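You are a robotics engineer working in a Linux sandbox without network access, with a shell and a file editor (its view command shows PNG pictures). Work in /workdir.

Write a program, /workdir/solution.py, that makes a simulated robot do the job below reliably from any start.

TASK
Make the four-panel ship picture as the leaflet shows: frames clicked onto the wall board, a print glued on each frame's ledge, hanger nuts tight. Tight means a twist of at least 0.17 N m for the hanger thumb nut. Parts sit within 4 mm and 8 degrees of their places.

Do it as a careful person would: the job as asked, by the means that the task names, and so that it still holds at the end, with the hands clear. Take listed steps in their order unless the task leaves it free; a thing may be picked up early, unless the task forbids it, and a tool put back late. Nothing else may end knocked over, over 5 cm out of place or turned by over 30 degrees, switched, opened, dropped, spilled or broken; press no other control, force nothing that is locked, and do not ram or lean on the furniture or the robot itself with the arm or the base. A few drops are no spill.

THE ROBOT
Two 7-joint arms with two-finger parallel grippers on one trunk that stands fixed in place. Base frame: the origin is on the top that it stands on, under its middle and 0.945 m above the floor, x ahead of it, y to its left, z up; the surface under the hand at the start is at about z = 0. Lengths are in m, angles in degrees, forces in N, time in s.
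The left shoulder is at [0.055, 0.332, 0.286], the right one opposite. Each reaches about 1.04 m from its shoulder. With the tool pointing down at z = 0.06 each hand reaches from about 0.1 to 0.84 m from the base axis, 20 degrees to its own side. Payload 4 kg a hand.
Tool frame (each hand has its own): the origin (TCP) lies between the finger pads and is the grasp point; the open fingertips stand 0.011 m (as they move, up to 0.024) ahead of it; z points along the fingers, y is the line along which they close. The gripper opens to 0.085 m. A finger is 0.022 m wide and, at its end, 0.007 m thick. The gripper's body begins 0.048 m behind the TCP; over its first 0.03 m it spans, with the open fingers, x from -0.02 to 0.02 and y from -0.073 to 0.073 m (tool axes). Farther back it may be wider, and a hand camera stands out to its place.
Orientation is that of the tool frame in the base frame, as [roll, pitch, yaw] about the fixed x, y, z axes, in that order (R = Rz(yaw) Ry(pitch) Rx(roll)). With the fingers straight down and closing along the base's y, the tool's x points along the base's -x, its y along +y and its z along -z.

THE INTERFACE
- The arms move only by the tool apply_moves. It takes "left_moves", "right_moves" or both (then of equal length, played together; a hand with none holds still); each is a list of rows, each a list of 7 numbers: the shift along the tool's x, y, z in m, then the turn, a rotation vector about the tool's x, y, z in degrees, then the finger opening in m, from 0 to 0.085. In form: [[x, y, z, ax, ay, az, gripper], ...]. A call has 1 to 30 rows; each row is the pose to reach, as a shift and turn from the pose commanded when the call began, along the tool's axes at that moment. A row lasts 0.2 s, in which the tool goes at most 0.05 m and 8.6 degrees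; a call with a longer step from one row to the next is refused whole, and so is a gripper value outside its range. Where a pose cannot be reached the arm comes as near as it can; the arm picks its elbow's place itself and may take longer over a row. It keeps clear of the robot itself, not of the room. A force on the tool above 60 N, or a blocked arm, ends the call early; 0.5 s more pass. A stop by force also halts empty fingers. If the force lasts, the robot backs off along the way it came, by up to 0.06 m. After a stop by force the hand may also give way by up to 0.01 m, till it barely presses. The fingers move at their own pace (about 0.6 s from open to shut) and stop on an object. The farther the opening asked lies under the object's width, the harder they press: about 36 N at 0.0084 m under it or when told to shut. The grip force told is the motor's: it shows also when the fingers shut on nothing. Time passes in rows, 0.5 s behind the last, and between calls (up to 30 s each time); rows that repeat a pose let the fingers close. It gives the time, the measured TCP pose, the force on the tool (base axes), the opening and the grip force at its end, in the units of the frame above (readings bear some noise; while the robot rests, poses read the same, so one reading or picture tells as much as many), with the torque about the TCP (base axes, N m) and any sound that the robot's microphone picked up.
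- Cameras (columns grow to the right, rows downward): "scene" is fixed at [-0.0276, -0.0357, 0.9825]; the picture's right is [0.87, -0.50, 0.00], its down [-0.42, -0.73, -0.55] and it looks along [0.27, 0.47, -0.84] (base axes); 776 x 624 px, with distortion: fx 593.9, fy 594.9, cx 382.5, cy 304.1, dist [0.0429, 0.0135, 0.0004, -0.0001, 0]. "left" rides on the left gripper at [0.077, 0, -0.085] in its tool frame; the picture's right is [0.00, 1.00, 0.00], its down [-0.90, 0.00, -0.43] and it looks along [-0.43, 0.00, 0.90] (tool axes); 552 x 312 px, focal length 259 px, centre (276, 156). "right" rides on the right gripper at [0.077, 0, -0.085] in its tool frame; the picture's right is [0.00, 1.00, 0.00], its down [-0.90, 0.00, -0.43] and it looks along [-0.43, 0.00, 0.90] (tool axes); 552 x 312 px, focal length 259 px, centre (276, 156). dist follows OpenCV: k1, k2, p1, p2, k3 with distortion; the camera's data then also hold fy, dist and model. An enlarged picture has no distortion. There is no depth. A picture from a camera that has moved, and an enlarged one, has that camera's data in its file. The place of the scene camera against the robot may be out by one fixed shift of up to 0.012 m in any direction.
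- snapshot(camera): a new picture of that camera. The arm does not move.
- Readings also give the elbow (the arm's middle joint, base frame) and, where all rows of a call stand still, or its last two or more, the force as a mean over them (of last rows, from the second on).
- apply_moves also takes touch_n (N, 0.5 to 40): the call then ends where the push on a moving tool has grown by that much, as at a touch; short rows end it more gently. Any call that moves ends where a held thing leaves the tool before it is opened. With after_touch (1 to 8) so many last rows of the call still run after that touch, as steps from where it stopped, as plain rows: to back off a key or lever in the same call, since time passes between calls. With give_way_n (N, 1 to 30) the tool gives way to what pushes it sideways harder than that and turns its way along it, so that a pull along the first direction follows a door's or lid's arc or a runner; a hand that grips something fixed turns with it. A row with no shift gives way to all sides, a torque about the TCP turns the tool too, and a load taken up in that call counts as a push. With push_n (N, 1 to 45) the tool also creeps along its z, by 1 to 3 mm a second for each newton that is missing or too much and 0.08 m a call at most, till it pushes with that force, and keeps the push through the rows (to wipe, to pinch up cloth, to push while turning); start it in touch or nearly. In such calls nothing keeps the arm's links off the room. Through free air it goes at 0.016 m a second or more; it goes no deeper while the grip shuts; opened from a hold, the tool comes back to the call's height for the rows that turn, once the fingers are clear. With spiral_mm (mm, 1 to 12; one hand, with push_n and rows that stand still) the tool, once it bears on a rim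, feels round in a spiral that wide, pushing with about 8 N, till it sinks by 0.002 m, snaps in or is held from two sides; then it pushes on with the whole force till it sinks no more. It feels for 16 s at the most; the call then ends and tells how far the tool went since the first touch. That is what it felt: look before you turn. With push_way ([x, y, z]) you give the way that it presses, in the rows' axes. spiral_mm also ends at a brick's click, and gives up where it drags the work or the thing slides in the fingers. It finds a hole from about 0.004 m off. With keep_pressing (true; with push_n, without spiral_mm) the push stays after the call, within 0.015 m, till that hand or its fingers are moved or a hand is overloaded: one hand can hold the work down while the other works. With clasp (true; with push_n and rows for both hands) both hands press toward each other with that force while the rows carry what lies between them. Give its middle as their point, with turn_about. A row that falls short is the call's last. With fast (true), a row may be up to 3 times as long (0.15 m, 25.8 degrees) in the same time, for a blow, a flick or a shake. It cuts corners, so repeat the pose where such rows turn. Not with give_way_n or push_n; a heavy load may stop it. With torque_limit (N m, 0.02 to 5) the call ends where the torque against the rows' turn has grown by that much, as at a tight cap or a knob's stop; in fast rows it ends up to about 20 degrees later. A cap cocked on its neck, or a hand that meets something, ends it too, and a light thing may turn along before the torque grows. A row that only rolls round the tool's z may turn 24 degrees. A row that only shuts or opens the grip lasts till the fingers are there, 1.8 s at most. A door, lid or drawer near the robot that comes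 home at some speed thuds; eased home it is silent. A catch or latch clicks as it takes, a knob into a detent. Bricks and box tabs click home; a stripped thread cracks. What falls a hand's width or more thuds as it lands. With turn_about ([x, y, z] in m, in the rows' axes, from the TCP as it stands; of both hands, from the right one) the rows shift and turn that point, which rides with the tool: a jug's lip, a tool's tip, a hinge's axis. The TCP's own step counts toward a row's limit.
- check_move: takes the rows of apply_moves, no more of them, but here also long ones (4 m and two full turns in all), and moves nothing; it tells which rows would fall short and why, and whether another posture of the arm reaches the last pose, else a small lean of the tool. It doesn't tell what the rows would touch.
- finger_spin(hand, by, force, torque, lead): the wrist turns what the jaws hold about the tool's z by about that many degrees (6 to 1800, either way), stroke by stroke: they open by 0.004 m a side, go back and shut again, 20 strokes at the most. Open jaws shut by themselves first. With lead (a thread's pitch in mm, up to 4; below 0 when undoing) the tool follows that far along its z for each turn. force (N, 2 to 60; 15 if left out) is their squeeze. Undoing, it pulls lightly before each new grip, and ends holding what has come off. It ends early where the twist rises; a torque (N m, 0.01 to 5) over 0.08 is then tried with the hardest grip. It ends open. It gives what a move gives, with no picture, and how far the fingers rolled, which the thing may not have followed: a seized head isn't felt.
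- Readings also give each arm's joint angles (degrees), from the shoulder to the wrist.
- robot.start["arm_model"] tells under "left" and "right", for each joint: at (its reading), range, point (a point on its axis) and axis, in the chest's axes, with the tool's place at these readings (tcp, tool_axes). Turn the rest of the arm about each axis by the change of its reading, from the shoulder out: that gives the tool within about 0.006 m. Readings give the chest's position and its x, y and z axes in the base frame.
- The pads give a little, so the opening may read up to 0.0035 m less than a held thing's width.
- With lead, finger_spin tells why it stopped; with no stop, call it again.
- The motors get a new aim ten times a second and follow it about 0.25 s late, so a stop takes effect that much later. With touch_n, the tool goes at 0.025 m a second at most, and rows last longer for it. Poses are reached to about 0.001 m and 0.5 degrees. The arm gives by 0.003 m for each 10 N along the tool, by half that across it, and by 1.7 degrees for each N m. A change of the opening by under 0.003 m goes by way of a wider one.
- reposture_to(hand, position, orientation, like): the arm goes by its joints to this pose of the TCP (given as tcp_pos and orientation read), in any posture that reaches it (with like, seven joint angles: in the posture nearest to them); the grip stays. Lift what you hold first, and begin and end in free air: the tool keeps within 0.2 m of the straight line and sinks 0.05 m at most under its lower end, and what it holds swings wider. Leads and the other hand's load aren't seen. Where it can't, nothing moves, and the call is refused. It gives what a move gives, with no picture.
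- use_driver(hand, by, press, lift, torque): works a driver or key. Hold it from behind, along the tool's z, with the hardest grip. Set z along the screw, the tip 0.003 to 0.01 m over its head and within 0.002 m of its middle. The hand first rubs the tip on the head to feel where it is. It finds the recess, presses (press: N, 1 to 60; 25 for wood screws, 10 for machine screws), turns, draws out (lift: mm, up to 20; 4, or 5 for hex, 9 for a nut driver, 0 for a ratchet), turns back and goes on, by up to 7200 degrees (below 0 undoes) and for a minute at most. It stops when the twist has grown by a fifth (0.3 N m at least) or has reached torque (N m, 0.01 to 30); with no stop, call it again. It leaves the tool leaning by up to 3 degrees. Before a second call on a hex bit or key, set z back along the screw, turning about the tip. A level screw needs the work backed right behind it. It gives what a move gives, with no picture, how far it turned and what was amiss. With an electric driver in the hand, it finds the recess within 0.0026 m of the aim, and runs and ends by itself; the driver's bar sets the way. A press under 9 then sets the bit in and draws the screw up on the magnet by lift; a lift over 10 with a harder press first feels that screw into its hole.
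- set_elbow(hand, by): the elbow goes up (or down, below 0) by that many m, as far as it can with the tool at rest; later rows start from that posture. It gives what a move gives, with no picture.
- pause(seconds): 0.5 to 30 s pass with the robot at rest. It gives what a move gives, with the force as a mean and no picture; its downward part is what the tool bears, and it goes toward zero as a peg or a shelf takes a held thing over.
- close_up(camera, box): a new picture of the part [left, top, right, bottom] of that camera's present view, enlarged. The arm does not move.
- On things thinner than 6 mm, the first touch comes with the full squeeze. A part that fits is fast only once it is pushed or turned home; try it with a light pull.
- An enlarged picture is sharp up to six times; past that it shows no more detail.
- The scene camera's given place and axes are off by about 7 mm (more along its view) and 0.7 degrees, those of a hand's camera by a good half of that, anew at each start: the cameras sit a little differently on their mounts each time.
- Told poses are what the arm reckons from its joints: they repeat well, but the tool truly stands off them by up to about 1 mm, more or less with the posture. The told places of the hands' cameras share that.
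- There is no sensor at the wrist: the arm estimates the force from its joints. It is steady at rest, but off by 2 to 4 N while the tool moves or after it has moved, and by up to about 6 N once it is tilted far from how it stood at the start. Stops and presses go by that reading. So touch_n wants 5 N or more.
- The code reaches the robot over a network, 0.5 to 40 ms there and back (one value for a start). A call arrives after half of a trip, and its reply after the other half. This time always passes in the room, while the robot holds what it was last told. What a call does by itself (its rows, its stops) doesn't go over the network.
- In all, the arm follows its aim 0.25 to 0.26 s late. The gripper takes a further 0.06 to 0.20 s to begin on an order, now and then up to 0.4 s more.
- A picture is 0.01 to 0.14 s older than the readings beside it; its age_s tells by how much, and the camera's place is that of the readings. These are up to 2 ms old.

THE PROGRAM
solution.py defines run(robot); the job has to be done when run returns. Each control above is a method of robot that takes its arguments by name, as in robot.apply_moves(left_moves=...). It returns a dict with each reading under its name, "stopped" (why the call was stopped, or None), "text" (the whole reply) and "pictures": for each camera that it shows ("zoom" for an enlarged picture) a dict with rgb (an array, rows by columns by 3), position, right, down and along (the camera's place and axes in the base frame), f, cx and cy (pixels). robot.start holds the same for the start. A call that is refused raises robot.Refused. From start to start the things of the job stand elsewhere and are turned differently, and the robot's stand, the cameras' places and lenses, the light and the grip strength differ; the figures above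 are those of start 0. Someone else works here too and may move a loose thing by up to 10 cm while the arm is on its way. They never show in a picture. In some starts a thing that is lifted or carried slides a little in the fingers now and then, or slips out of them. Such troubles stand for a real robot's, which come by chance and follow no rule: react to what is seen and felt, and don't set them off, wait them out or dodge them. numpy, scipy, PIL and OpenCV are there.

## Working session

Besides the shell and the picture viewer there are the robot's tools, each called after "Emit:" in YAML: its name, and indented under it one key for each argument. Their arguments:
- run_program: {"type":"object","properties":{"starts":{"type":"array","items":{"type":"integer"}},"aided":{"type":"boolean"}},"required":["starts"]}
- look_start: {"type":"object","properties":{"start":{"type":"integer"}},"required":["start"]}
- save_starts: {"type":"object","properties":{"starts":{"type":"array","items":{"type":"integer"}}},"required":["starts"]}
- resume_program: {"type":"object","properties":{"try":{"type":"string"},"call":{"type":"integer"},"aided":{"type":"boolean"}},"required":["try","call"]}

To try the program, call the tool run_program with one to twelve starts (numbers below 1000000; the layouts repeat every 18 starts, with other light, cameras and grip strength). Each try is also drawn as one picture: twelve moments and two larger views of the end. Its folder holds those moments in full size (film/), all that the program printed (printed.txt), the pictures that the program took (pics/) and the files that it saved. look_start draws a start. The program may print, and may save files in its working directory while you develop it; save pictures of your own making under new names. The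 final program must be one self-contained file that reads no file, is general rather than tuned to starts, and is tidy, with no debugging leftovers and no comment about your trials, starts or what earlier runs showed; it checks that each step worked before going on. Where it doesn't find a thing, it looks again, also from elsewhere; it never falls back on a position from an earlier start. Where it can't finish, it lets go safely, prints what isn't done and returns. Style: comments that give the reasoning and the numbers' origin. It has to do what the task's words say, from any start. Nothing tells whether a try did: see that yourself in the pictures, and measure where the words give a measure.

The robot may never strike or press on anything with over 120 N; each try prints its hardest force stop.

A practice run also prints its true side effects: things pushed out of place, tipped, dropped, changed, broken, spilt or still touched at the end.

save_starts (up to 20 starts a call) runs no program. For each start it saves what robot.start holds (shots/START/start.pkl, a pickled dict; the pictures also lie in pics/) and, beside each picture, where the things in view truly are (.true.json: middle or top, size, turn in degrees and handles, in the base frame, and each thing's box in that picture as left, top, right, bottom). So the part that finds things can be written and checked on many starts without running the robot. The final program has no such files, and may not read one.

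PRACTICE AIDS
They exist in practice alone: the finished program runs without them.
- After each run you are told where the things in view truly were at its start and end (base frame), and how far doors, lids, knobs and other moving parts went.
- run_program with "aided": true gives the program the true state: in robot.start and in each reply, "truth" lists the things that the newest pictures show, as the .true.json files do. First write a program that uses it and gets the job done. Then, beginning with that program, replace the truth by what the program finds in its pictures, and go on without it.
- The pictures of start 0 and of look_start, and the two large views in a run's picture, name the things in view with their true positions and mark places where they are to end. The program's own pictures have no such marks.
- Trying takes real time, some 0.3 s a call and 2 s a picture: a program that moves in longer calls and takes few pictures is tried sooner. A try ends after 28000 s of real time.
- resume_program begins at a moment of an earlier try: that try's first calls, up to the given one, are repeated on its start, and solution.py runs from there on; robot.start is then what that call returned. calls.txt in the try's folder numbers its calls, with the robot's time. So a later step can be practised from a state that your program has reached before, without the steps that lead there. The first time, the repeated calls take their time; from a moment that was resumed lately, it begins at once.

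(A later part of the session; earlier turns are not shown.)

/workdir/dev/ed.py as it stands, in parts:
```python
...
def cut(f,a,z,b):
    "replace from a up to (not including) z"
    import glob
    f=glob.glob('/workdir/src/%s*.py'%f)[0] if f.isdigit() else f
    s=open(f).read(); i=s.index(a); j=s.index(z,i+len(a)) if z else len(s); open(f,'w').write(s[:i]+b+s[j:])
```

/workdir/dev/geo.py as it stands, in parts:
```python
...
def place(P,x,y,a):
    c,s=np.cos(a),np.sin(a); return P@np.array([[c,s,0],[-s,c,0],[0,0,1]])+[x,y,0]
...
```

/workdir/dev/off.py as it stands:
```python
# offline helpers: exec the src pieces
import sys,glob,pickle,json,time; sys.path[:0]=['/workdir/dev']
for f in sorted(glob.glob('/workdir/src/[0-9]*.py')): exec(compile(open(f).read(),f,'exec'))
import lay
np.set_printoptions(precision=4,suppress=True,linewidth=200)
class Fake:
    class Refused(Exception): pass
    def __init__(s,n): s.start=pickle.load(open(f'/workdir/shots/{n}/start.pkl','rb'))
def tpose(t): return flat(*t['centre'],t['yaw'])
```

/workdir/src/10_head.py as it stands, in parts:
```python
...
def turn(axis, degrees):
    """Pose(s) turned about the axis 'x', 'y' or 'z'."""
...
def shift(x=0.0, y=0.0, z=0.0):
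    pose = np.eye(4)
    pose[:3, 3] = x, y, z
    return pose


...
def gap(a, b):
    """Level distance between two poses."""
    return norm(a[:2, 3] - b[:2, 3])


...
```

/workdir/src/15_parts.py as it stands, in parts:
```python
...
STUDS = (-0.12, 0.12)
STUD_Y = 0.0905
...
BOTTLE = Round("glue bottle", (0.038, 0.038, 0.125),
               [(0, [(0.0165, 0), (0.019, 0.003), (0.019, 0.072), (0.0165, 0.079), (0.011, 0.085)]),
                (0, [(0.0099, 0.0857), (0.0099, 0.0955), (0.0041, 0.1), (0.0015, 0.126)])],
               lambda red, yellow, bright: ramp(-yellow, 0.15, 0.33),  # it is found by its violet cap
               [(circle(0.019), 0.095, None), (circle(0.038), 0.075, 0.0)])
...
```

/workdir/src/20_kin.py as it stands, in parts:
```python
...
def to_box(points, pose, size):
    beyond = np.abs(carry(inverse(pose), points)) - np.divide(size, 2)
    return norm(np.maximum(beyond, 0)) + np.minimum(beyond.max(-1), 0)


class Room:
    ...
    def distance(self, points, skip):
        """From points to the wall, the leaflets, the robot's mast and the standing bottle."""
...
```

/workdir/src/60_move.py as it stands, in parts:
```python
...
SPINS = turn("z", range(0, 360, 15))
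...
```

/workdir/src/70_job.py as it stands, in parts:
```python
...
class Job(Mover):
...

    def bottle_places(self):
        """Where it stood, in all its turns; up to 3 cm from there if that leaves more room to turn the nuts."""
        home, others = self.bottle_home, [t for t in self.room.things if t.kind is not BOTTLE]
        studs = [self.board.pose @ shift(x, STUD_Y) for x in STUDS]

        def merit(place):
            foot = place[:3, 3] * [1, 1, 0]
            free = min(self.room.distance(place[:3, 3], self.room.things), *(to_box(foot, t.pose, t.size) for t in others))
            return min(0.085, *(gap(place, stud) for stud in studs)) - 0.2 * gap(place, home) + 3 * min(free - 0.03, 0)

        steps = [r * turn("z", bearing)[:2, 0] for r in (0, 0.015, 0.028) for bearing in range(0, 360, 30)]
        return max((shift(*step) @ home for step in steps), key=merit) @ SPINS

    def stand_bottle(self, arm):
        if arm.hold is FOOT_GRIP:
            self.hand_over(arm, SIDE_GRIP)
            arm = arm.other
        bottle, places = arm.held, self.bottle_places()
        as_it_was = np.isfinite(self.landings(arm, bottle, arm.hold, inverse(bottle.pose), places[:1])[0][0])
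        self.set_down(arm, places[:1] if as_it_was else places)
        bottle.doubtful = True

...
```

```bash
cd /workdir && cat dev/dry.py && cat dev/mk.sh dev/dbg.py dev/dbg2.py dev/ed.py; cat src/20_kin.py
```

```text
# kinematic dry run of the job, no vision:  dry.py layouts [seed]
exec(open('/workdir/dev/data.py').read())
import os,inspect,traceback,multiprocessing as mp
class Rob:
    class Refused(Exception): pass
    def __init__(s,n):
        s.start=Fake(n).start; s.ch={h:Chain(s.start,h) for h in('left','right')}
        s.q={h:np.array(s.start[h+'_joint angles'],float) for h in s.ch}; s.w={h:.085 for h in s.ch}; s.t=0; s.p={}; s.turned=0; s.tw=0; s.out=[]
    def pose(s,h): return s.p.get(h,s.ch[h].forward(s.q[h])[1][0])
    def reply(s,stopped=None):
        r=dict(text='heard: snap',stopped=stopped)
        for h in s.ch:
            p=s.pose(h); r.update({h+'_tcp_pos':p[:3,3],h+'_orientation':Rotation.from_matrix(p[:3,:3]).as_euler('xyz',degrees=True),h+'_joint angles':s.q[h],h+'_gripper_width':s.w[h],h+'_grip_force':0,h+'_ft_torque':[0,0,s.tw]})
        return r
    def reposture_to(s,hand,position,orientation,like): s.t+=1.5+np.abs(s.q[hand]-like).max()/25; s.q[hand]=np.array(like); s.p.pop(hand,0); return s.reply()
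    def apply_moves(s,**k):
        h='left' if 'left_moves' in k else 'right'; rows=k[h+'_moves']; p0=s.pose(h); assert len(rows)<=30; prev=np.eye(4)
        for r in rows:
            m=pose_of(r[:3],Rotation.from_rotvec(r[3:6],degrees=True).as_matrix()); d=inverse(prev)@m; prev=m
            assert norm(d[:3,3])<.05 and norm(rotvec_of(d))<8.6,('long row',d)
            q=s.ch[h].solve(p0@m,s.q[h][2],np.sign(s.q[h][5]))
            if not s.ch[h].slack(q)>-.5: s.out.append('  UNREACH %s %s %s'%(h,np.round(q),[f.function for f in inspect.stack()[2:6]]))
            if np.isfinite(q).all(): s.q[h]=q
        s.p[h]=p0@m; s.w[h]=rows[-1][6]; s.t+=.5+.2*len(rows); s.tw=s.tw+1 if s.w[h]==0 else 0; s.w[h]+=.001*(s.tw>8)
        if 'torque_limit' in k:
            s.turned+=norm(rows[-1][3:6])
            if s.turned>2160: s.turned=0; return s.reply('torque')
        return s.reply()
class V:
    def __init__(s,arm): s.tool=arm.pose
    def match(s,kind,pose,*a,**k): return None,pose,1
    def locate(s,thing,pose,*a,**k): return Fit([],pose,1,1)
    def marks(s,p): return 1
    def dabs(s,p): return 6
    def motif(s,pose): return V.name,pose
Arm.picture=lambda s,*a: V(s)
Arm.holds=lambda s,g: True
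adjust=lambda m,p,f: p
def _insp(s,t):
    s.look(t.pose[:3,3],max(.2,1.9*t.kind.radius)); t.doubtful=False; return True
Scout.inspect=_insp
_creep=Arm.creep
def creep(s,pose,force=None,step=0):
    f=inspect.stack()[1].function
    if f=='offer' and force or f=='feel': pose=shift(z=.006)@pose
    if f=='set_down': pose=shift(z=.02)@pose
    if f=='dab': _creep(s,pose@shift(z=-.009)); return .01
    return _creep(s,pose,6)
Arm.creep=creep
EXTRA=json.load(open('/workdir/dev/extra.json'))
def layout(n):
    T=lay.truth(n)
    for u in EXTRA.get(str(n),[]):
        if not any(u['name']==t['name'] and norm(np.subtract(u['centre'],t['centre']))<.02 for t in T): T.append(u)
    return T
def one(a):
    n,seed=a; rob=Rob(n); rob.start={**rob.start,**rob.reply()}; job=Job(rob); out=rob.out; rng=np.random.default_rng(seed*100+n)
    def survey(s):
        for t in layout(n):
            if t['name'] in KIND:
                k=KIND[t['name']]; p=tpose(t)
                if k is BOARD: p[2,3]=.007
                if k is HANGER_REST: p=p@turn('z',90)
                s.room.things.append(Thing(k,p,t['name'] if k is PRINT else None))
                if k is PRINT: s.room.things.append(Thing(PRINT_REST,p@shift(z=-.0165)))
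            if 'ship' in t['name']: s.room.leaflet=flat(t['centre'][0]-.0965,t['centre'][1],0,t['yaw']+90)
        s.board=next(t for t in s.room.things if t.kind is BOARD); b=s.board.pose; s.scout.middle=b[1,3]
        if s.room.leaflet is None: s.room.leaflet=flat(max(carry(b,np.c_[rectangle(.37,.2),np.zeros(4)])[:,0])+.02,b[1,3],0,0)
        s.scout.extent=[t.pose for t in s.room.things]
        for k,c in((BOTTLE,1),(NUT,2),(HANGER,2),(FRAME,4)):
            while sum(t.kind is k for t in s.room.things)<c:
                t=Thing(k,None); sp=s.spots(t,shift(.4,b[1,3]+(.3 if k in(FRAME,HANGER) else -.5)))[0]; t.pose=sp[0]; s.room.things.append(t); out.append('  (made up %s at %s)'%(k.name,t.pose[:2,3]))
        if seed:
            for t in s.room.things:
                if t.kind in(BOTTLE,NUT,HANGER,FRAME) and rng.random()<.5:
                    for _ in range(30):
                        d=rng.uniform(-.1,.1,2); p=shift(*d)@t.pose@turn('z',rng.uniform(-30,30)); p[2,3]=t.size[2]/2; pts=carry(p,t.kind.points); pts[:,2]=.005
                        if norm(d)<.1 and all(to_box(pts,o.pose,o.size).min()>.012 for o in s.room.things if o is not t) and s.room.distance(pts,[t]).min()>.02 and min(norm((pts-a.chain.foot)[:,:2]).min() for a in s.arms)>.06: t.pose=p; break
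    _tp=job.turning_plan
    def tp(n):
        r=_tp(n); out.append('  turn %s cost %.0f tilt %.0f stroke %d'%(r[0].arm.side,r[0].cost,180-tilt_of(r[0].pose),r[1])); return r
    job.turning_plan=tp
    job.survey=lambda: survey(job)
    _pick=job.pick
    def pick(t,plan):
        V.name=t.name
        if plan.arm and (plan.cost>25 or not plan.grip.final): out.append('  pick %s at %s by %s cost %.0f tilt %.0f %s'%(t.name,np.round(t.pose[:2,3],2),plan.arm.side,plan.cost,180-tilt_of(plan.pose),'' if plan.grip.final else 'nonfinal'))
        return _pick(t,plan)
    job.pick=pick; _sd=job.set_down
    def sd(a,T):
        if a.held.kind is BOTTLE: out.append('  bottle %s moved %s'%(np.round(T[0][:2,3],3),np.round((T[0]-job.bottle_home)[:2,3],3)))
        if a.held.kind is not BOTTLE: out.append('  set down %s %s'%(a.held.name,T[0][:2,3]))
        return _sd(a,T)
    job.set_down=sd
    global print; print=lambda *a: out.append('  '+' '.join(map(str,a))); t0=time.process_time(); times=[]
    try:
        for st in job.steps():
            t=rob.t; S=os.environ.get('SCEN',''); T=job.room.things
            def free(th):
                sp=job.spots(Thing(PRINT,th.pose),shift(*rng.uniform([.1,-.4],[.5,.4])+[0,job.scout.middle])); return sp[0][rng.integers(len(sp[0]))]
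            if 'flip' in S and st[0]=='lay the bow print':
                th=next(t for t in T if t.name=='bow print'); th.pose=free(th); th.kind=PRINT_BACK
            if 'lie' in S and st[0]=='put the glue back':
                a=next(a for a in job.arms if a.held); th=a.held; a.held=None; T.append(th); a.grip(.06)
                p=job.board.pose@on_board(rng.uniform(-.1,.1),-.02,.055)@turn('z',rng.uniform(0,360)) if rng.random()<.5 else shift(z=.0165)@free(th)@turn('z',90)
                th.pose=p@turn('y',90); out.append('  lies at %s nozzle %.0f'%(np.round(th.pose[:3,3],3),np.degrees(np.arctan2(th.pose[1,2],th.pose[0,2]))))
            if 'edge' in S and st[0]=='put on nut 1':
                th=next(t for t in T if t.kind is NUT); th.pose=shift(z=.0055)@th.pose@turn('z',rng.uniform(0,360))@turn('x',90)@turn('z',15)
            if not job.attempt(*st): out.append('  FAILED '+st[0]); break
            if os.environ.get('UNTIL')==st[0]: break
            if 'tighten' in st[0] or 'glue' in st[0]: times.append(round(rob.t-t))
        job.clear_hands()
    except Exception: out.append(traceback.format_exc()[-200:])
    return '%d/%d: sim %.0f cpu %.0f %s gluer %s\n'%(n,seed,rob.t,time.process_time()-t0,times,'')+''.join(o+'\n' for o in dict.fromkeys(out))
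if __name__=='__main__':
    cv2.setNumThreads(1)
    with mp.Pool(2) as P:
        for r in P.imap(one,[(n,s) for n in eval(sys.argv[1]) for s in eval(sys.argv[2] if len(sys.argv)>2 else '[0]')]): sys.stdout.write(r)
#!/bin/bash
# mk.sh [experiment.py] : program + debugging + experiment -> solution.py
cd /workdir; cat src/[0-9]*.py dev/dbg.py dev/dbg2.py "$@" > solution.py; python3 -c "import ast;ast.parse(open('solution.py').read())"

# ================= development only
import builtins, time, pickle, json, os
_log=None
def log(*a):
    global _log
    if _log is None: _log=open('log.txt','w')
    builtins.print(*a,file=_log,flush=True)
np.set_printoptions(precision=4,suppress=True,linewidth=200)
class Spy:
    def __init__(s,robot): s.r=robot; s.start=robot.start; s.Refused=robot.Refused; s.n=0; s.last=robot.start; s.truth=robot.start.get('truth'); s.t0=time.time(); s.alltruth={}
    def __getattr__(s,name):
        f=getattr(s.r,name)
        def g(**kw):
            t=time.time()
            if s.n>globals().get('MAXCALLS',9999): raise Enough()
            try: r=f(**kw)
            except s.Refused as e: log('   REFUSED',name,str(e)[:200]); raise
            s.n+=1; s.last=r
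            if r.get('truth'):
                s.truth=r['truth']
                for u in s.truth: s.alltruth[u['name'],tuple(np.round(u['centre'][:2],2))]=u
            if name in('snapshot','close_up'): log(f'  #{s.n} {name} {kw.get("camera")}'); return r
            h=kw.get('hand') or ('right' if 'right_moves' in kw else 'left')
            o={k:v for k,v in kw.items() if k not in('hand','position','orientation','like','left_moves','right_moves')}
            rows=kw.get(h+'_moves'); what=f'{len(rows)}r{np.round(np.array(rows[-1])*[1e3,1e3,1e3,1,1,1,1e3],1).tolist()}' if rows else ''
            if 'like' in kw: what='dq=%.0f'%np.abs(np.array(kw['like'])-r[h+'_joint angles']).max()
            extra=[l[:260] for l in r['text'].split('\n') if l and not l.startswith(('left_','right_','chest','time_s','left joints allow','right joints allow'))]
            log(f"  #{s.n} {h[0]} t={r['time_s']:.0f} {name[:6]} {what} {o or ''} p={np.round(np.array(r[h+'_tcp_pos'])*1e3,1).tolist()} f={r[h+'_ft_force']} w={r[h+'_gripper_width']*1e3:.1f} gf={r[h+'_grip_force']} tz={r[h+'_ft_torque'][2]} q={np.round(r[h+'_joint angles']).astype(int).tolist()} {extra or ''}")
            return r
        return g
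def truths(robot,name): return [t for t in robot.truth if name in t['name']]
def tr(robot,name): log('   TRUTH',[(t['name'],t['centre'],t.get('yaw'),t.get('tilt')) for t in truths(robot,name)])
def tpose(t): return flat(*t['centre'],t['yaw'])
def resumed(robot,s):
    if 'arm_model' not in robot.start:
        st=pickle.load(open(f'/workdir/shots/{s}/start.pkl','rb'))
        robot.start={**robot.pause(seconds=.5),'arm_model':st['arm_model'],'truth':robot.start.get('truth')}
def keep(arm,pic,tag):
    arm.robot.k=getattr(arm.robot,'__dict__').get('k',0)+1
    d={k:v for k,v in pic.items() if k!='rgb'}; d['png']=cv2.imencode('.png',pic['rgb'])[1]
    pickle.dump(dict(pic=d,tool=arm.pose,opening=arm.opening,side=arm.side,truth=arm.robot.truth,tag=tag),open('k%03d_%s.pkl'%(arm.robot.k,tag),'wb'))

_picture=Arm.picture; _vn=[0]
def _pic(self,kind=None,pose=None):
    v=_picture(self,kind,pose)
    if not hasattr(v,'n'):
        r=self.robot.last; p=list(r['pictures'].values())[0]; v.n=self.robot.n
        d={k:x for k,x in p.items() if k!='rgb'}; d['png']=cv2.imencode('.png',p['rgb'])[1]
        pickle.dump(dict(pic=d,tool=self.pose,opening=self.opening,side=self.side,truth=r.get('truth'),tag='v',mount=self.mount,tint=self.tint,kind=kind and kind.name,pose=pose),open('k%04d_v.pkl'%v.n,'wb'))
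    return v
Arm.picture=_pic

# ---- job debugging: logs, state for resuming
import traceback
RESUME=None
class Enough(BaseException): pass
MAXCALLS=1300; MAXPRINT=14; _np=[0]
def print(*a):
    log('PRINT',*a); _np[0]+=1
    if _np[0]>MAXPRINT: raise Enough()
    if sys.exc_info()[0] not in(None,Trouble): log(traceback.format_exc())
KINDS=dict(BOARD=BOARD,FRAME=FRAME,PRINT=PRINT,HANGER=HANGER,NUT=NUT,BOTTLE=BOTTLE,HANGER_REST=HANGER_REST,PRINT_REST=PRINT_REST,LEAFLET=LEAFLET)
class Pk(pickle.Pickler):
    def persistent_id(s,o):
        if isinstance(o,Kind): return next((k for k,v in KINDS.items() if v is o),None) or ('framed',[float(l[0][:,0].mean()) for l in o.loops[9:]])
        if isinstance(o,Spy): return 'robot'
        if isinstance(o,type) and o.__name__ in('Job','Arm','Room','Scout','Thing','Chain','Grip') and o is globals()[o.__name__]: return o.__name__
class Un(pickle.Unpickler):
    def persistent_load(s,k): return framed(k[1]) if type(k) is tuple else s.robot if k=='robot' else KINDS.get(k) or globals()[k]
import sys,types
def _reg():
    m=sys.modules.setdefault(Job.__module__,types.ModuleType(Job.__module__))
    for k in('Job','Arm','Room','Scout','Thing','Chain','Grip'): setattr(m,k,globals()[k])
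def nearest(robot,name,p):
    c=[u for u in robot.truth or [] if 'size' in u and name.split()[-1] in u['name'] and ('rest' in u['name'])==('rest' in name) and ('print' not in name or u['name']==name)]
    return min(c,key=lambda u:norm(np.array(u['centre'])-p[:3,3]),default=None)
_match=View.match
def _m(self,kind,pose,reach,*a,**k):
    r=_match(self,kind,pose,reach,*a,**k); f=sys._getframe(1).f_code.co_name
    if f=='locate': f=sys._getframe(2).f_code.co_name
    if f not in('find','calibrate','fit_mount','<listcomp>','find_leaflet','fit') or f=='<listcomp>' and sys._getframe(2).f_code.co_name!='fit_mount':
        d=inverse(pose)@r[1]; s=f'    ~{f} {kind.name} n={len(r[0][0].points)} share={r[2]:.2f}/{r[3]:.2f} d={np.round(d[:3,3]*1e3,1).tolist()} r={np.round(rotvec_of(d),1).tolist()}'
        u=nearest(self.arm.robot,kind.name if kind is not PRINT else ' print',r[1]) if kind is not PRINT else min([u for u in self.arm.robot.truth or [] if u['name'].endswith(' print')],key=lambda u:norm(np.array(u['centre'])-r[1][:3,3]),default=None)
        if u: s+=f" | vs truth {np.round((r[1][:3,3]-u['centre'])*1e3,1).tolist()} yaw {wrap(yaw_of(r[1])-u['yaw'],kind.period):.1f} tilt {tilt_of(r[1]):.0f}/{u['tilt']}"
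        log(s)
    return r
View.match=_m
_tu=Arm.true_up
def _t(self,pose):
    e=lambda: (np.round((self.pose-pose)[:3,3]*1e3,1).tolist(),np.round(rotvec_of(inverse(pose)@self.pose),1).tolist())
    a=e(); _tu(self,pose); log('    ~true_up',a,'->',e())
Arm.true_up=_t
_pick=Mover.pick
def _p(self,thing,plan):
    if plan.arm: log(f'    ~pick {thing.name} at {np.round(thing.pose[:3,3],3).tolist()} {plan.arm.side} cost {plan.cost:.0f} tilt {180-tilt_of(plan.pose):.0f} final {plan.grip.final}')
    return _pick(self,thing,plan)
Mover.pick=_p
_feel=Job.feel
def _f(self,*a):
    r=_feel(self,*a); log('    ~feel high %.1f'%(r[1]*1e3)); return r
Job.feel=_f
def report(job):
    robot=job.arms[0].robot; robot.snapshot(camera='scene'); b=[u for u in robot.truth or [] if u['name']=='wall board']
    if not b: return
    B=inverse(flat(*b[0]['centre'][:2],0,b[0]['yaw']))
    log('    ~on board:',[(u['name'].split()[-2][:5],*np.round(carry(B,u['centre'])*1e3).astype(int).tolist(),round(wrap(u['yaw']-b[0]['yaw'])),u['tilt']) for u in robot.truth if 'tilt' in u and u is not b[0] and (np.abs(carry(B,u['centre'])[:2])<[.185,.11]).all()])
_ins=Scout.inspect
def _i(self,thing):
    p=thing.pose; r=_ins(self,thing); rb=self.room.arms[0].robot; s=f'    ~inspect {thing.name} from {np.round(p[:3,3]*1e3).astype(int).tolist()} {r}'
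    u=nearest(rb,thing.name,thing.pose)
    if u: s+=f" | vs truth {np.round((thing.pose[:3,3]-u['centre'])*1e3,1).tolist()} yaw {wrap(yaw_of(thing.pose)-u['yaw'],thing.kind.period):.1f} tilt {tilt_of(thing.pose):.0f}/{u['tilt']}"
    log(s); return r
Scout.inspect=_i
_seek=Scout.seek; _miss=[0]
def _sk(self,thing):
    log('    ~seek',thing.name,np.round(thing.pose[:3,3],3).tolist()); r=_seek(self,thing)
    if not r:
        log('PRINT (lost %s)'%thing.name); _miss[0]+=1
        if _miss[0]>2: raise Enough()
    return r
Scout.seek=_sk
def run(robot):
  try:
    _reg(); spy=Spy(robot)
    if RESUME:
        u=Un(open(RESUME,'rb')); u.robot=spy; job,i,spy.n,start=u.load(); spy.start=start
    else: job,i=Job(spy),0
    steps=job.steps()
    while i<len(steps):
        Pk(open('state%02d_call%d.pkl'%(i,spy.n),'wb')).dump((job,i,spy.n,spy.start))
        log('STEP',i,steps[i][0],'call',spy.n,'t',round(spy.last.get('time_s',0)))
        if 'SKIP' in globals() and i in SKIP: i+=1; continue
        if 'HOOK' in globals() and HOOK(job,i): return
        if not job.attempt(*steps[i]): log('FAILED'); break
        if i==0:
            for t in job.room.things:
                if t.kind is not PRINT_REST and spy.alltruth: log('    ~'+cmp(spy,t))
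            json.dump([u for u in spy.alltruth.values() if 'yaw' in u],open('truth.json','w'))
        i+=1
    job.attempt('clear',job.clear_hands); report(job); log('END',i,len(steps))
  except Enough: log('ENOUGH')
  except Exception: log(traceback.format_exc())
def cmp(robot,t):
    c=[u for u in robot.alltruth.values() if 'size' in u and (t.name.split()[-1] in u['name'])and('rest' in u['name'])==('rest' in t.name) and (t.kind is not PRINT or u['name']==t.name)]
    if not c: return f'{t.name} ? {t.pose[:3,3]}'
    u=min(c,key=lambda u:norm(np.array(u['centre'][:2])-t.pose[:2,3]))
    return f"{t.name}: d={np.round((t.pose[:3,3]-u['centre'])*1e3,1).tolist()} yaw {wrap(yaw_of(t.pose)-u['yaw'],360 if t.kind is PRINT else t.kind.period):.1f} tilt {tilt_of(t.pose):.0f}/{u['tilt']}"
def sub(f,a,b,n=1):
    import glob
    f=glob.glob('/workdir/src/%s*.py'%f)[0] if f.isdigit() else f
    s=open(f).read(); assert a in s,(f,a); open(f,'w').write(s.replace(a,b,n))
def cut(f,a,z,b):
    "replace from a up to (not including) z"
    import glob
    f=glob.glob('/workdir/src/%s*.py'%f)[0] if f.isdigit() else f
    s=open(f).read(); i=s.index(a); j=s.index(z,i+len(a)) if z else len(s); open(f,'w').write(s[:i]+b+s[j:])


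# ---------------------------------------------------------------- kinematics and room

def tip_ahead(opening):
    """How far the fingertips stand ahead of the TCP: they swing on 57 mm links."""
    return np.sqrt(0.0571 ** 2 - (opening / 2 - 0.0049) ** 2) - 0.0327


class Chain:
    """One arm's joints. Stretched upright, their axes alternate between z and y."""

    ELBOWS = np.array([0.0, -20, 20, -45, 45, -70, 70])  # third-joint angles to choose from

    def __init__(self, start, side):
        model = start["arm_model"][side]
        points = np.vstack([model["point"], model["tcp"]]) + start["chest position"]
        axes = np.array(model["axis"], float)
        for i in range(7):
            back = Rotation.from_rotvec(-model["at"][i] * axes[i] / norm(axes[i]), degrees=True)
            points[i + 1:] = points[i] + back.apply(points[i + 1:] - points[i])
            axes[i:] = back.apply(axes[i:])
        self.signs = np.sign(axes.sum(axis=1))
        self.limits = np.array(model["range"], float)
        self.foot = points[0]
        self.links = np.diff(points, axis=0)

    def forward(self, joints):
        """Places of the joints (n, 7, 3) and poses of the tool (n, 4, 4)."""
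        joints = np.atleast_2d(joints)
        pose, places = shift(*self.foot)[None].repeat(len(joints), 0), []
        for i in range(7):
            places.append(pose[:, :3, 3])
            pose = pose @ turn("zy"[i % 2], self.signs[i] * joints[:, i]) @ shift(*self.links[i])
        return np.stack(places, 1), pose @ turn("z", 180)

    def solve(self, poses, elbow, flip):
        """Joint angles for tool poses, given the third joint and the wrist's sense (+1 or -1).

        Closed form: the distance of the wrist fixes joint 4, its direction joints 1 and 2, and
        what is left of the turn joints 5 to 7. All three arguments broadcast; NaN is no reach.
        """
        upper, fore = self.links[1:3, 2].sum(), self.links[3:5, 2].sum()
        a, b = self.links[0:2, 1].sum(), self.links[2:4, 1].sum()  # sideways steps in the arm
        wrist = poses[..., :3, 3] - poses[..., :3, 2] * self.links[5:, 2].sum()
        x, y, z = np.moveaxis(wrist - self.foot - UP * self.links[0, 2], -1, 0)
        t3 = np.radians(elbow * self.signs[2])
        rest = x * x + y * y + z * z - a * a - b * b - upper ** 2 - fore ** 2 - 2 * a * b * np.cos(t3)
        u, v = 2 * upper * fore, 2 * a * fore * np.sin(t3)
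        with np.errstate(invalid="ignore"):
            t4 = np.arctan2(v, u) + np.arccos(rest / np.hypot(u, v))
            vx = fore * np.sin(t4) * np.cos(t3) - b * np.sin(t3)
            vy = fore * np.sin(t4) * np.sin(t3) + b * np.cos(t3) + a
            out = np.sqrt(x * x + y * y - vy * vy)
        t2 = np.arctan2(out, z) - np.arctan2(vx, upper + fore * np.cos(t4))
        t1 = np.arctan2(y, x) - np.arctan2(vy, out)
        first = np.degrees(np.broadcast_arrays(t1, t2, t3, t4))
        arm = turn("z", first[0]) @ turn("y", first[1]) @ turn("z", first[2]) @ turn("y", first[3])
        w = np.swapaxes(arm[..., :3, :3], -1, -2) @ (poses @ turn("z", 180))[..., :3, :3]
        last = np.degrees(np.broadcast_arrays(
            np.arctan2(flip * w[..., 1, 2], flip * w[..., 0, 2]),
            flip * np.arccos(np.clip(w[..., 2, 2], -1, 1)),
            np.arctan2(flip * w[..., 2, 1], -flip * w[..., 2, 0])))
        return wrap(np.stack(np.broadcast_arrays(*first, *last), -1) * self.signs)

    def slack(self, joints):
        """Degrees to the nearest stop; a nearly stretched elbow or wrist counts as one."""
        room = np.minimum(joints - self.limits[:, 0], self.limits[:, 1] - joints).min(-1)
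        stretched = np.minimum(joints[..., 3] - 15, np.abs(joints[..., 5]) - 8)
        return np.nan_to_num(np.minimum(room, stretched), nan=-1.0)


# The arm is covered with balls, rows of (x, y, z, radius). Six each lie along upper arm and
# forearm; those of wrist, gripper body and cameras are in the tool frame.
LINK_RADII = [0.052, 0.046, 0.046, 0.048, 0.055, 0.068, 0.055, 0.044, 0.042, 0.042, 0.05, 0.056]
HAND_BALLS = np.array([
    [0, 0, -0.26, 0.044], [0, 0, -0.21, 0.042], [0, 0, -0.16, 0.042], [0, 0, -0.12, 0.043],
    [0, 0, -0.085, 0.039], [0.052, 0.026, -0.155, 0.026], [0.052, -0.026, -0.155, 0.026],
    [0.05, 0, -0.11, 0.02], [0.083, 0, -0.096, 0.024]])
BODY_BALLS = len(LINK_RADII) + len(HAND_BALLS)  # all further ones are fingers or what they hold
NO_LOAD = np.empty((0, 4))


def hand_balls(opening, load=NO_LOAD):
    half, tip = opening / 2, tip_ahead(opening)
    finger = [[0, 0.03 + 0.55 * half, -0.055, 0.022], [0, half + 0.012, tip - 0.048, 0.017],
              [0, half + 0.004, tip - 0.024, 0.011]]
    finger += [[x, half + 0.0035, tip - 0.004, 0.004] for x in (-0.007, 0, 0.007)]
    return np.vstack([HAND_BALLS, finger, np.multiply(finger, [1, -1, 1, 1]), load])


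def fingertips(tools, *openings):
    """Corners of the fingers' ends, for one tool pose or several."""
    corners = [[x, side * (opening / 2 + y), tip_ahead(opening), 1] for opening in openings
               for x in (-0.011, 0.011) for y in (0, 0.007) for side in (1, -1)]
    return (corners @ np.swapaxes(tools, -1, -2))[..., :3]


def box_balls(pose, size):
    """Balls that roughly fill a box."""
    radius = max(min(size) / 2, 0.008)
    rows = [np.linspace(-1, 1, int(s / 0.04) + 2) * (s - radius) / 2 if s > 2.1 * radius else [0] for s in size]
    return np.array([[*carry(pose, point), radius] for point in itertools.product(*rows)])


def to_segment(points, a, b):
    a, b = np.asarray(a, float), np.asarray(b, float)
    along = np.clip(((points - a) * (b - a)).sum(-1) / ((b - a) ** 2).sum(-1), 0, 1)
    return norm(points - a - along[..., None] * (b - a))


def to_box(points, pose, size):
    beyond = np.abs(carry(inverse(pose), points)) - np.divide(size, 2)
    return norm(np.maximum(beyond, 0)) + np.minimum(beyond.max(-1), 0)


class Room:
    """What the arms have to keep clear of."""

    CLUTTER = 0.04  # no flat thing on the bench stands higher: a frame on the board is 0.036

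    def __init__(self):
        self.leaflet = None  # middle of its foot, x pointing to the wall behind it
        self.things = []
        self.arms = []

    def over(self, thing, pose):
        """The things that reach higher than this one does at that pose, and so may hide a part of it."""
        return [t for t in self.things if t is not thing and t.top > pose[2, 3] + thing.kind.rise(pose)]

    def under(self, thing, pose):
        """The thing, and all that lies lower than it does at that pose."""
        return [t for t in self.things if t is thing or t.top < pose[2, 3] - thing.kind.rise(pose) + 0.002]

    def distance(self, points, skip):
        """From points to the wall, the leaflets, the robot's mast and the standing bottle."""
        # Until the leaflet is seen, it may stand anywhere along a wall that is close by.
        foot = shift(0.39) if self.leaflet is None else self.leaflet
        x, y, z = np.moveaxis(carry(inverse(foot), points), -1, 0)
        # The sheet, 0.42 wide, leans back at 62 degrees up to 0.265; its stand reaches 0.193 back
        # to the wall. The leaflet of the next job begins 0.8 to the right.
        beside = -1.0 if self.leaflet is None else np.minimum(np.abs(y) - 0.212, y + 0.8)
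        found = np.maximum(np.maximum(0.475 * z - 0.88 * x, z - 0.268), beside)
        found = np.minimum(found, foot[0, 3] + 0.195 - points[..., 0])
        if self.leaflet is not None:
            found = np.minimum(found, 1.0 - y)  # the side wall
        for a, b, radius in (([0.06, 0, 0.09], [-0.08, 0, 0.07], 0.05),
                             ([0, 0, 0.1], [-0.25, 0, 0.95], 0.04),
                             ([-0.15, -0.05, 0.95], [-0.15, 0.05, 0.95], 0.13)):
            found = np.minimum(found, to_segment(points, a, b) - radius)
        for thing in self.things:
            if thing.size[2] > self.CLUTTER and thing not in skip:
                found = np.minimum(found, to_box(points, thing.pose, thing.size))
        return found

    def clearance(self, arm, joints, balls, working=False, skip=()):
        """Least free distance for each posture.

        On the way the whole arm has to stay over the clutter. When working, fingers and load may go
        down between the things; those in skip are the ones that they are meant to touch.
        """
        places, tool = arm.chain.forward(joints)
        along = np.linspace(0, 1, 7)[1:, None]
        links = [places[:, None, i] + along * (places[:, None, i + 2] - places[:, None, i])
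                 for i in (1, 3)]
        hand = balls[:, :3] @ np.swapaxes(tool[:, :3, :3], 1, 2) + tool[:, None, :3, 3]
        points = np.concatenate(links + [hand], 1)
        radii = np.r_[LINK_RADII, balls[:, 3]]
        found = self.distance(points, skip)
        for other in self.arms:
            if other is arm:
                column = to_segment(hand, arm.chain.foot * [1, 1, 0], places[0, 1]) - 0.055
                upper = to_segment(hand, places[:, None, 1], places[:, None, 3]) - 0.055
                found[:, len(LINK_RADII):] = np.minimum(found[:, len(LINK_RADII):],
                                                        np.minimum(column, upper))
            else:  # an arm in skip is going to be parked by then
                for a, b, radius in other.capsules(other.home if other in skip else other.joints):
                    found = np.minimum(found, to_segment(points, a, b) - radius)
        if not working:
            return (np.minimum(found, points[..., 2] - self.CLUTTER) - radii).min(1)
        found[:, :BODY_BALLS] = np.minimum(found, points[..., 2] - 0.015)[:, :BODY_BALLS]
        for thing in self.things:
            if thing not in skip:
                # Next to low things, whose places are well known, 8 mm less room will do.
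                near = to_box(hand, thing.pose, thing.size) + 0.008
                found[:, len(LINK_RADII):] = np.minimum(found[:, len(LINK_RADII):], near)
        return (found - radii).min(1)
```

```bash
cd /workdir && export OMP_NUM_THREADS=1 && python3 - <<'E'
import sys; sys.path.insert(0,'dev')
from ed import *
cut('70','    def bottle_places(self):','    def stand_bottle',
'''    def bottle_places(self):
        """Where it stood, in all its turns; up to 3 cm from there if it is in the way of turning a nut."""
        home, others = self.bottle_home, [t for t in self.room.things if t.kind is not BOTTLE]
        studs = [self.board.pose @ shift(x, STUD_Y) for x in STUDS]

        def merit(place):
            foot = place[:3, 3] * [1, 1, 0]
            free = min(self.room.distance(place[:3, 3], self.room.things), *(to_box(foot, t.pose, t.size) for t in others))
            return min(0.085, *(gap(place, stud) for stud in studs)) - 0.2 * gap(place, home) + 3 * min(free - 0.024, 0)

        steps = [r * turn("z", bearing)[:2, 0] for r in (0, 0.015, 0.028) for bearing in range(0, 360, 30)]
        return max((shift(*step) @ home for step in steps), key=merit) @ SPINS

''')
E
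time UNTIL="press the wave print" python3 dev/dry.py "[5,17]"; cat dev/extra.json | head -c 1500; cat dev/data.py
```

```text
5/0: sim 583 cpu 9 [146, 43] gluer 
  (made up glue bottle at [0.42 0.02])
  bottle [0.428 0.033] moved [0.008 0.013]
  pick stern print at [0.41 0.1 ] by left cost 30 tilt 12 
  set down stern print [0.34 0.74]
  pick stern print at [0.34 0.74] by left cost 29 tilt 12 
17/0: sim 380 cpu 62 [151, 43] gluer 
  (made up glue bottle at [0.44 0.04])
  pick glue bottle at [0.44 0.04] by right cost 26 tilt 60 
  bottle [0.44 0.04] moved [0. 0.]
  lay the rock print: the rock print is out of reach
  FAILED lay the rock print
{"11": [{"name": "wall board", "centre": [0.222, 0.515, 0.015], "yaw": 1.0}, {"name": "rock print", "centre": [0.429, 0.165, 0.021], "yaw": -91.0}, {"name": "bow print", "centre": [0.265, 0.168, 0.021], "yaw": -91.0}, {"name": "stern print", "centre": [0.427, 0.075, 0.021], "yaw": -91.0}, {"name": "wave print", "centre": [0.263, 0.078, 0.021], "yaw": -91.0}, {"name": "brass wall hanger", "centre": [0.224, 0.731, 0.008], "yaw": -77.0}, {"name": "brass wall hanger", "centre": [0.182, 0.673, 0.002], "yaw": 114.0}, {"name": "small box frame", "centre": [0.241, 0.814, 0.011], "yaw": 77.0}, {"name": "small box frame", "centre": [0.242, 0.98, 0.011], "yaw": 103.0}, {"name": "small box frame", "centre": [0.452, 0.819, 0.011], "yaw": -97.0}, {"name": "small box frame", "centre": [0.486, 0.982, 0.011], "yaw": 40.0}, {"name": "hanger thumb nut", "centre": [0.362, 0.34, 0.007], "yaw": -137.0}, {"name": "hanger thumb nut", "centre": [0.361, -0.053, 0.007], "yaw": -164.0}, {"name": "print rest", "centre": [0.346, 0.122, 0.009], "yaw": -91.0}, {"name": "hanger rest", "centre": [0.32, 0.732, 0.005], "yaw": 0.0}, {"name": "long walnut moulding", "centre":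 [0.365, -0.325, 0.011], "yaw": 0.0}, {"name": "small glue bottle", "centre": [0.294, 0.283, 0.063], "yaw": -82.0}, {"name": "ship picture leaflet", "centre": [0.532, 0.509, 0.133], "yaw": -93.0}], "14": [{"name": "wall board", "centre": [0.324, 0.198, 0.015], "yaw": -91.0}, {"name": "rock print", "centre": [0.416, -0.173, 0.021], "yaw": -86.exec(open('/workdir/dev/off.py').read())
def loadk(f):
    d=pickle.load(open(f,'rb')); d['pic']['rgb']=cv2.imdecode(d['pic'].pop('png'),1); return d
def ks(run,tag='*'): return [loadk(f) for f in sorted(glob.glob(f'/workdir/runs/{run}/k???_{tag}.pkl'))]
RUNS=['024_start29']+['025_start%d'%s for s in(19,24,26,30,32)]
def show(ims,out='/workdir/v/m.png',cols=3,w=None):
    ims=[np.dstack([i]*3) if i.ndim==2 else i for i in ims]; ims=[np.clip(i,0,255).astype(np.uint8) for i in ims]
    if w: ims=[cv2.resize(i,(w,int(i.shape[0]*w/i.shape[1])),interpolation=cv2.INTER_AREA if w<i.shape[1] else cv2.INTER_CUBIC) for i in ims]
    h=max(i.shape[0] for i in ims); W=max(i.shape[1] for i in ims); ims=[np.pad(i,((0,h-i.shape[0]),(0,W-i.shape[1]),(0,0))) for i in ims]
    while len(ims)%cols: ims.append(np.zeros_like(ims[0]))
    cv2.imwrite(out,np.vstack([np.hstack(ims[i:i+cols]) for i in range(0,len(ims),cols)])[:,:,::-1])
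class FA:
    def __init__(s,room): s.room=room; s.mount=np.eye(4); s.tint=np.ones(3); s.held=None
def views(run,tag='*',arms=None):
    room=Room(); arms=arms or {h:FA(room) for h in('left','right')}; out=[]
    for k in ks(run,tag):
        a=arms[k['side']]; a.pose=k['tool']; a.opening=k['opening']; v=View(k['pic'],a); v.k=k; out.append(v)
    return out
KIND={'wall board':BOARD,'small box frame':FRAME,'brass wall hanger':HANGER,'hanger thumb nut':NUT,'small glue bottle':BOTTLE,'hanger rest':HANGER_REST,**{n+' print':PRINT for n in('bow','rock','wave','stern')}}
def things(run):
    out=[]
    for t in pickle.load(open(f'/workdir/runs/{run}/truth.pkl','rb')):
        if t['name'] in KIND:
            k=KIND[t['name']]; p=tpose(t)
            if k is BOARD: p[2,3]=.007
            if k is PRINT: p[2,3]=.0205
            if k is BOTTLE: p[2,3]=.0625
            if k is HANGER_REST: p=p@turn('z',90)
            th=Thing(k,p); th.name=t['name']; th.t=t; out.append(th)
    return out
def draw(v,kind,pose,im=None,sc=1,col=(0,255,0)):
    if im is None: im=cv2.resize(v.rgb,None,fx=sc,fy=sc,interpolation=cv2.INTER_CUBIC).clip(0,255).astype(np.uint8)
    P=carry(pose,v.edges(kind,pose,())[0]); ok=slice(None)
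    for u in (v.pixels(P[ok])+.5)*sc-.5: cv2.circle(im,tuple(np.int32(u*16)),12,col,-1,cv2.LINE_AA,4)
    return im
real	1m4.955s
user	1m9.352s
sys	0m2.331s
```

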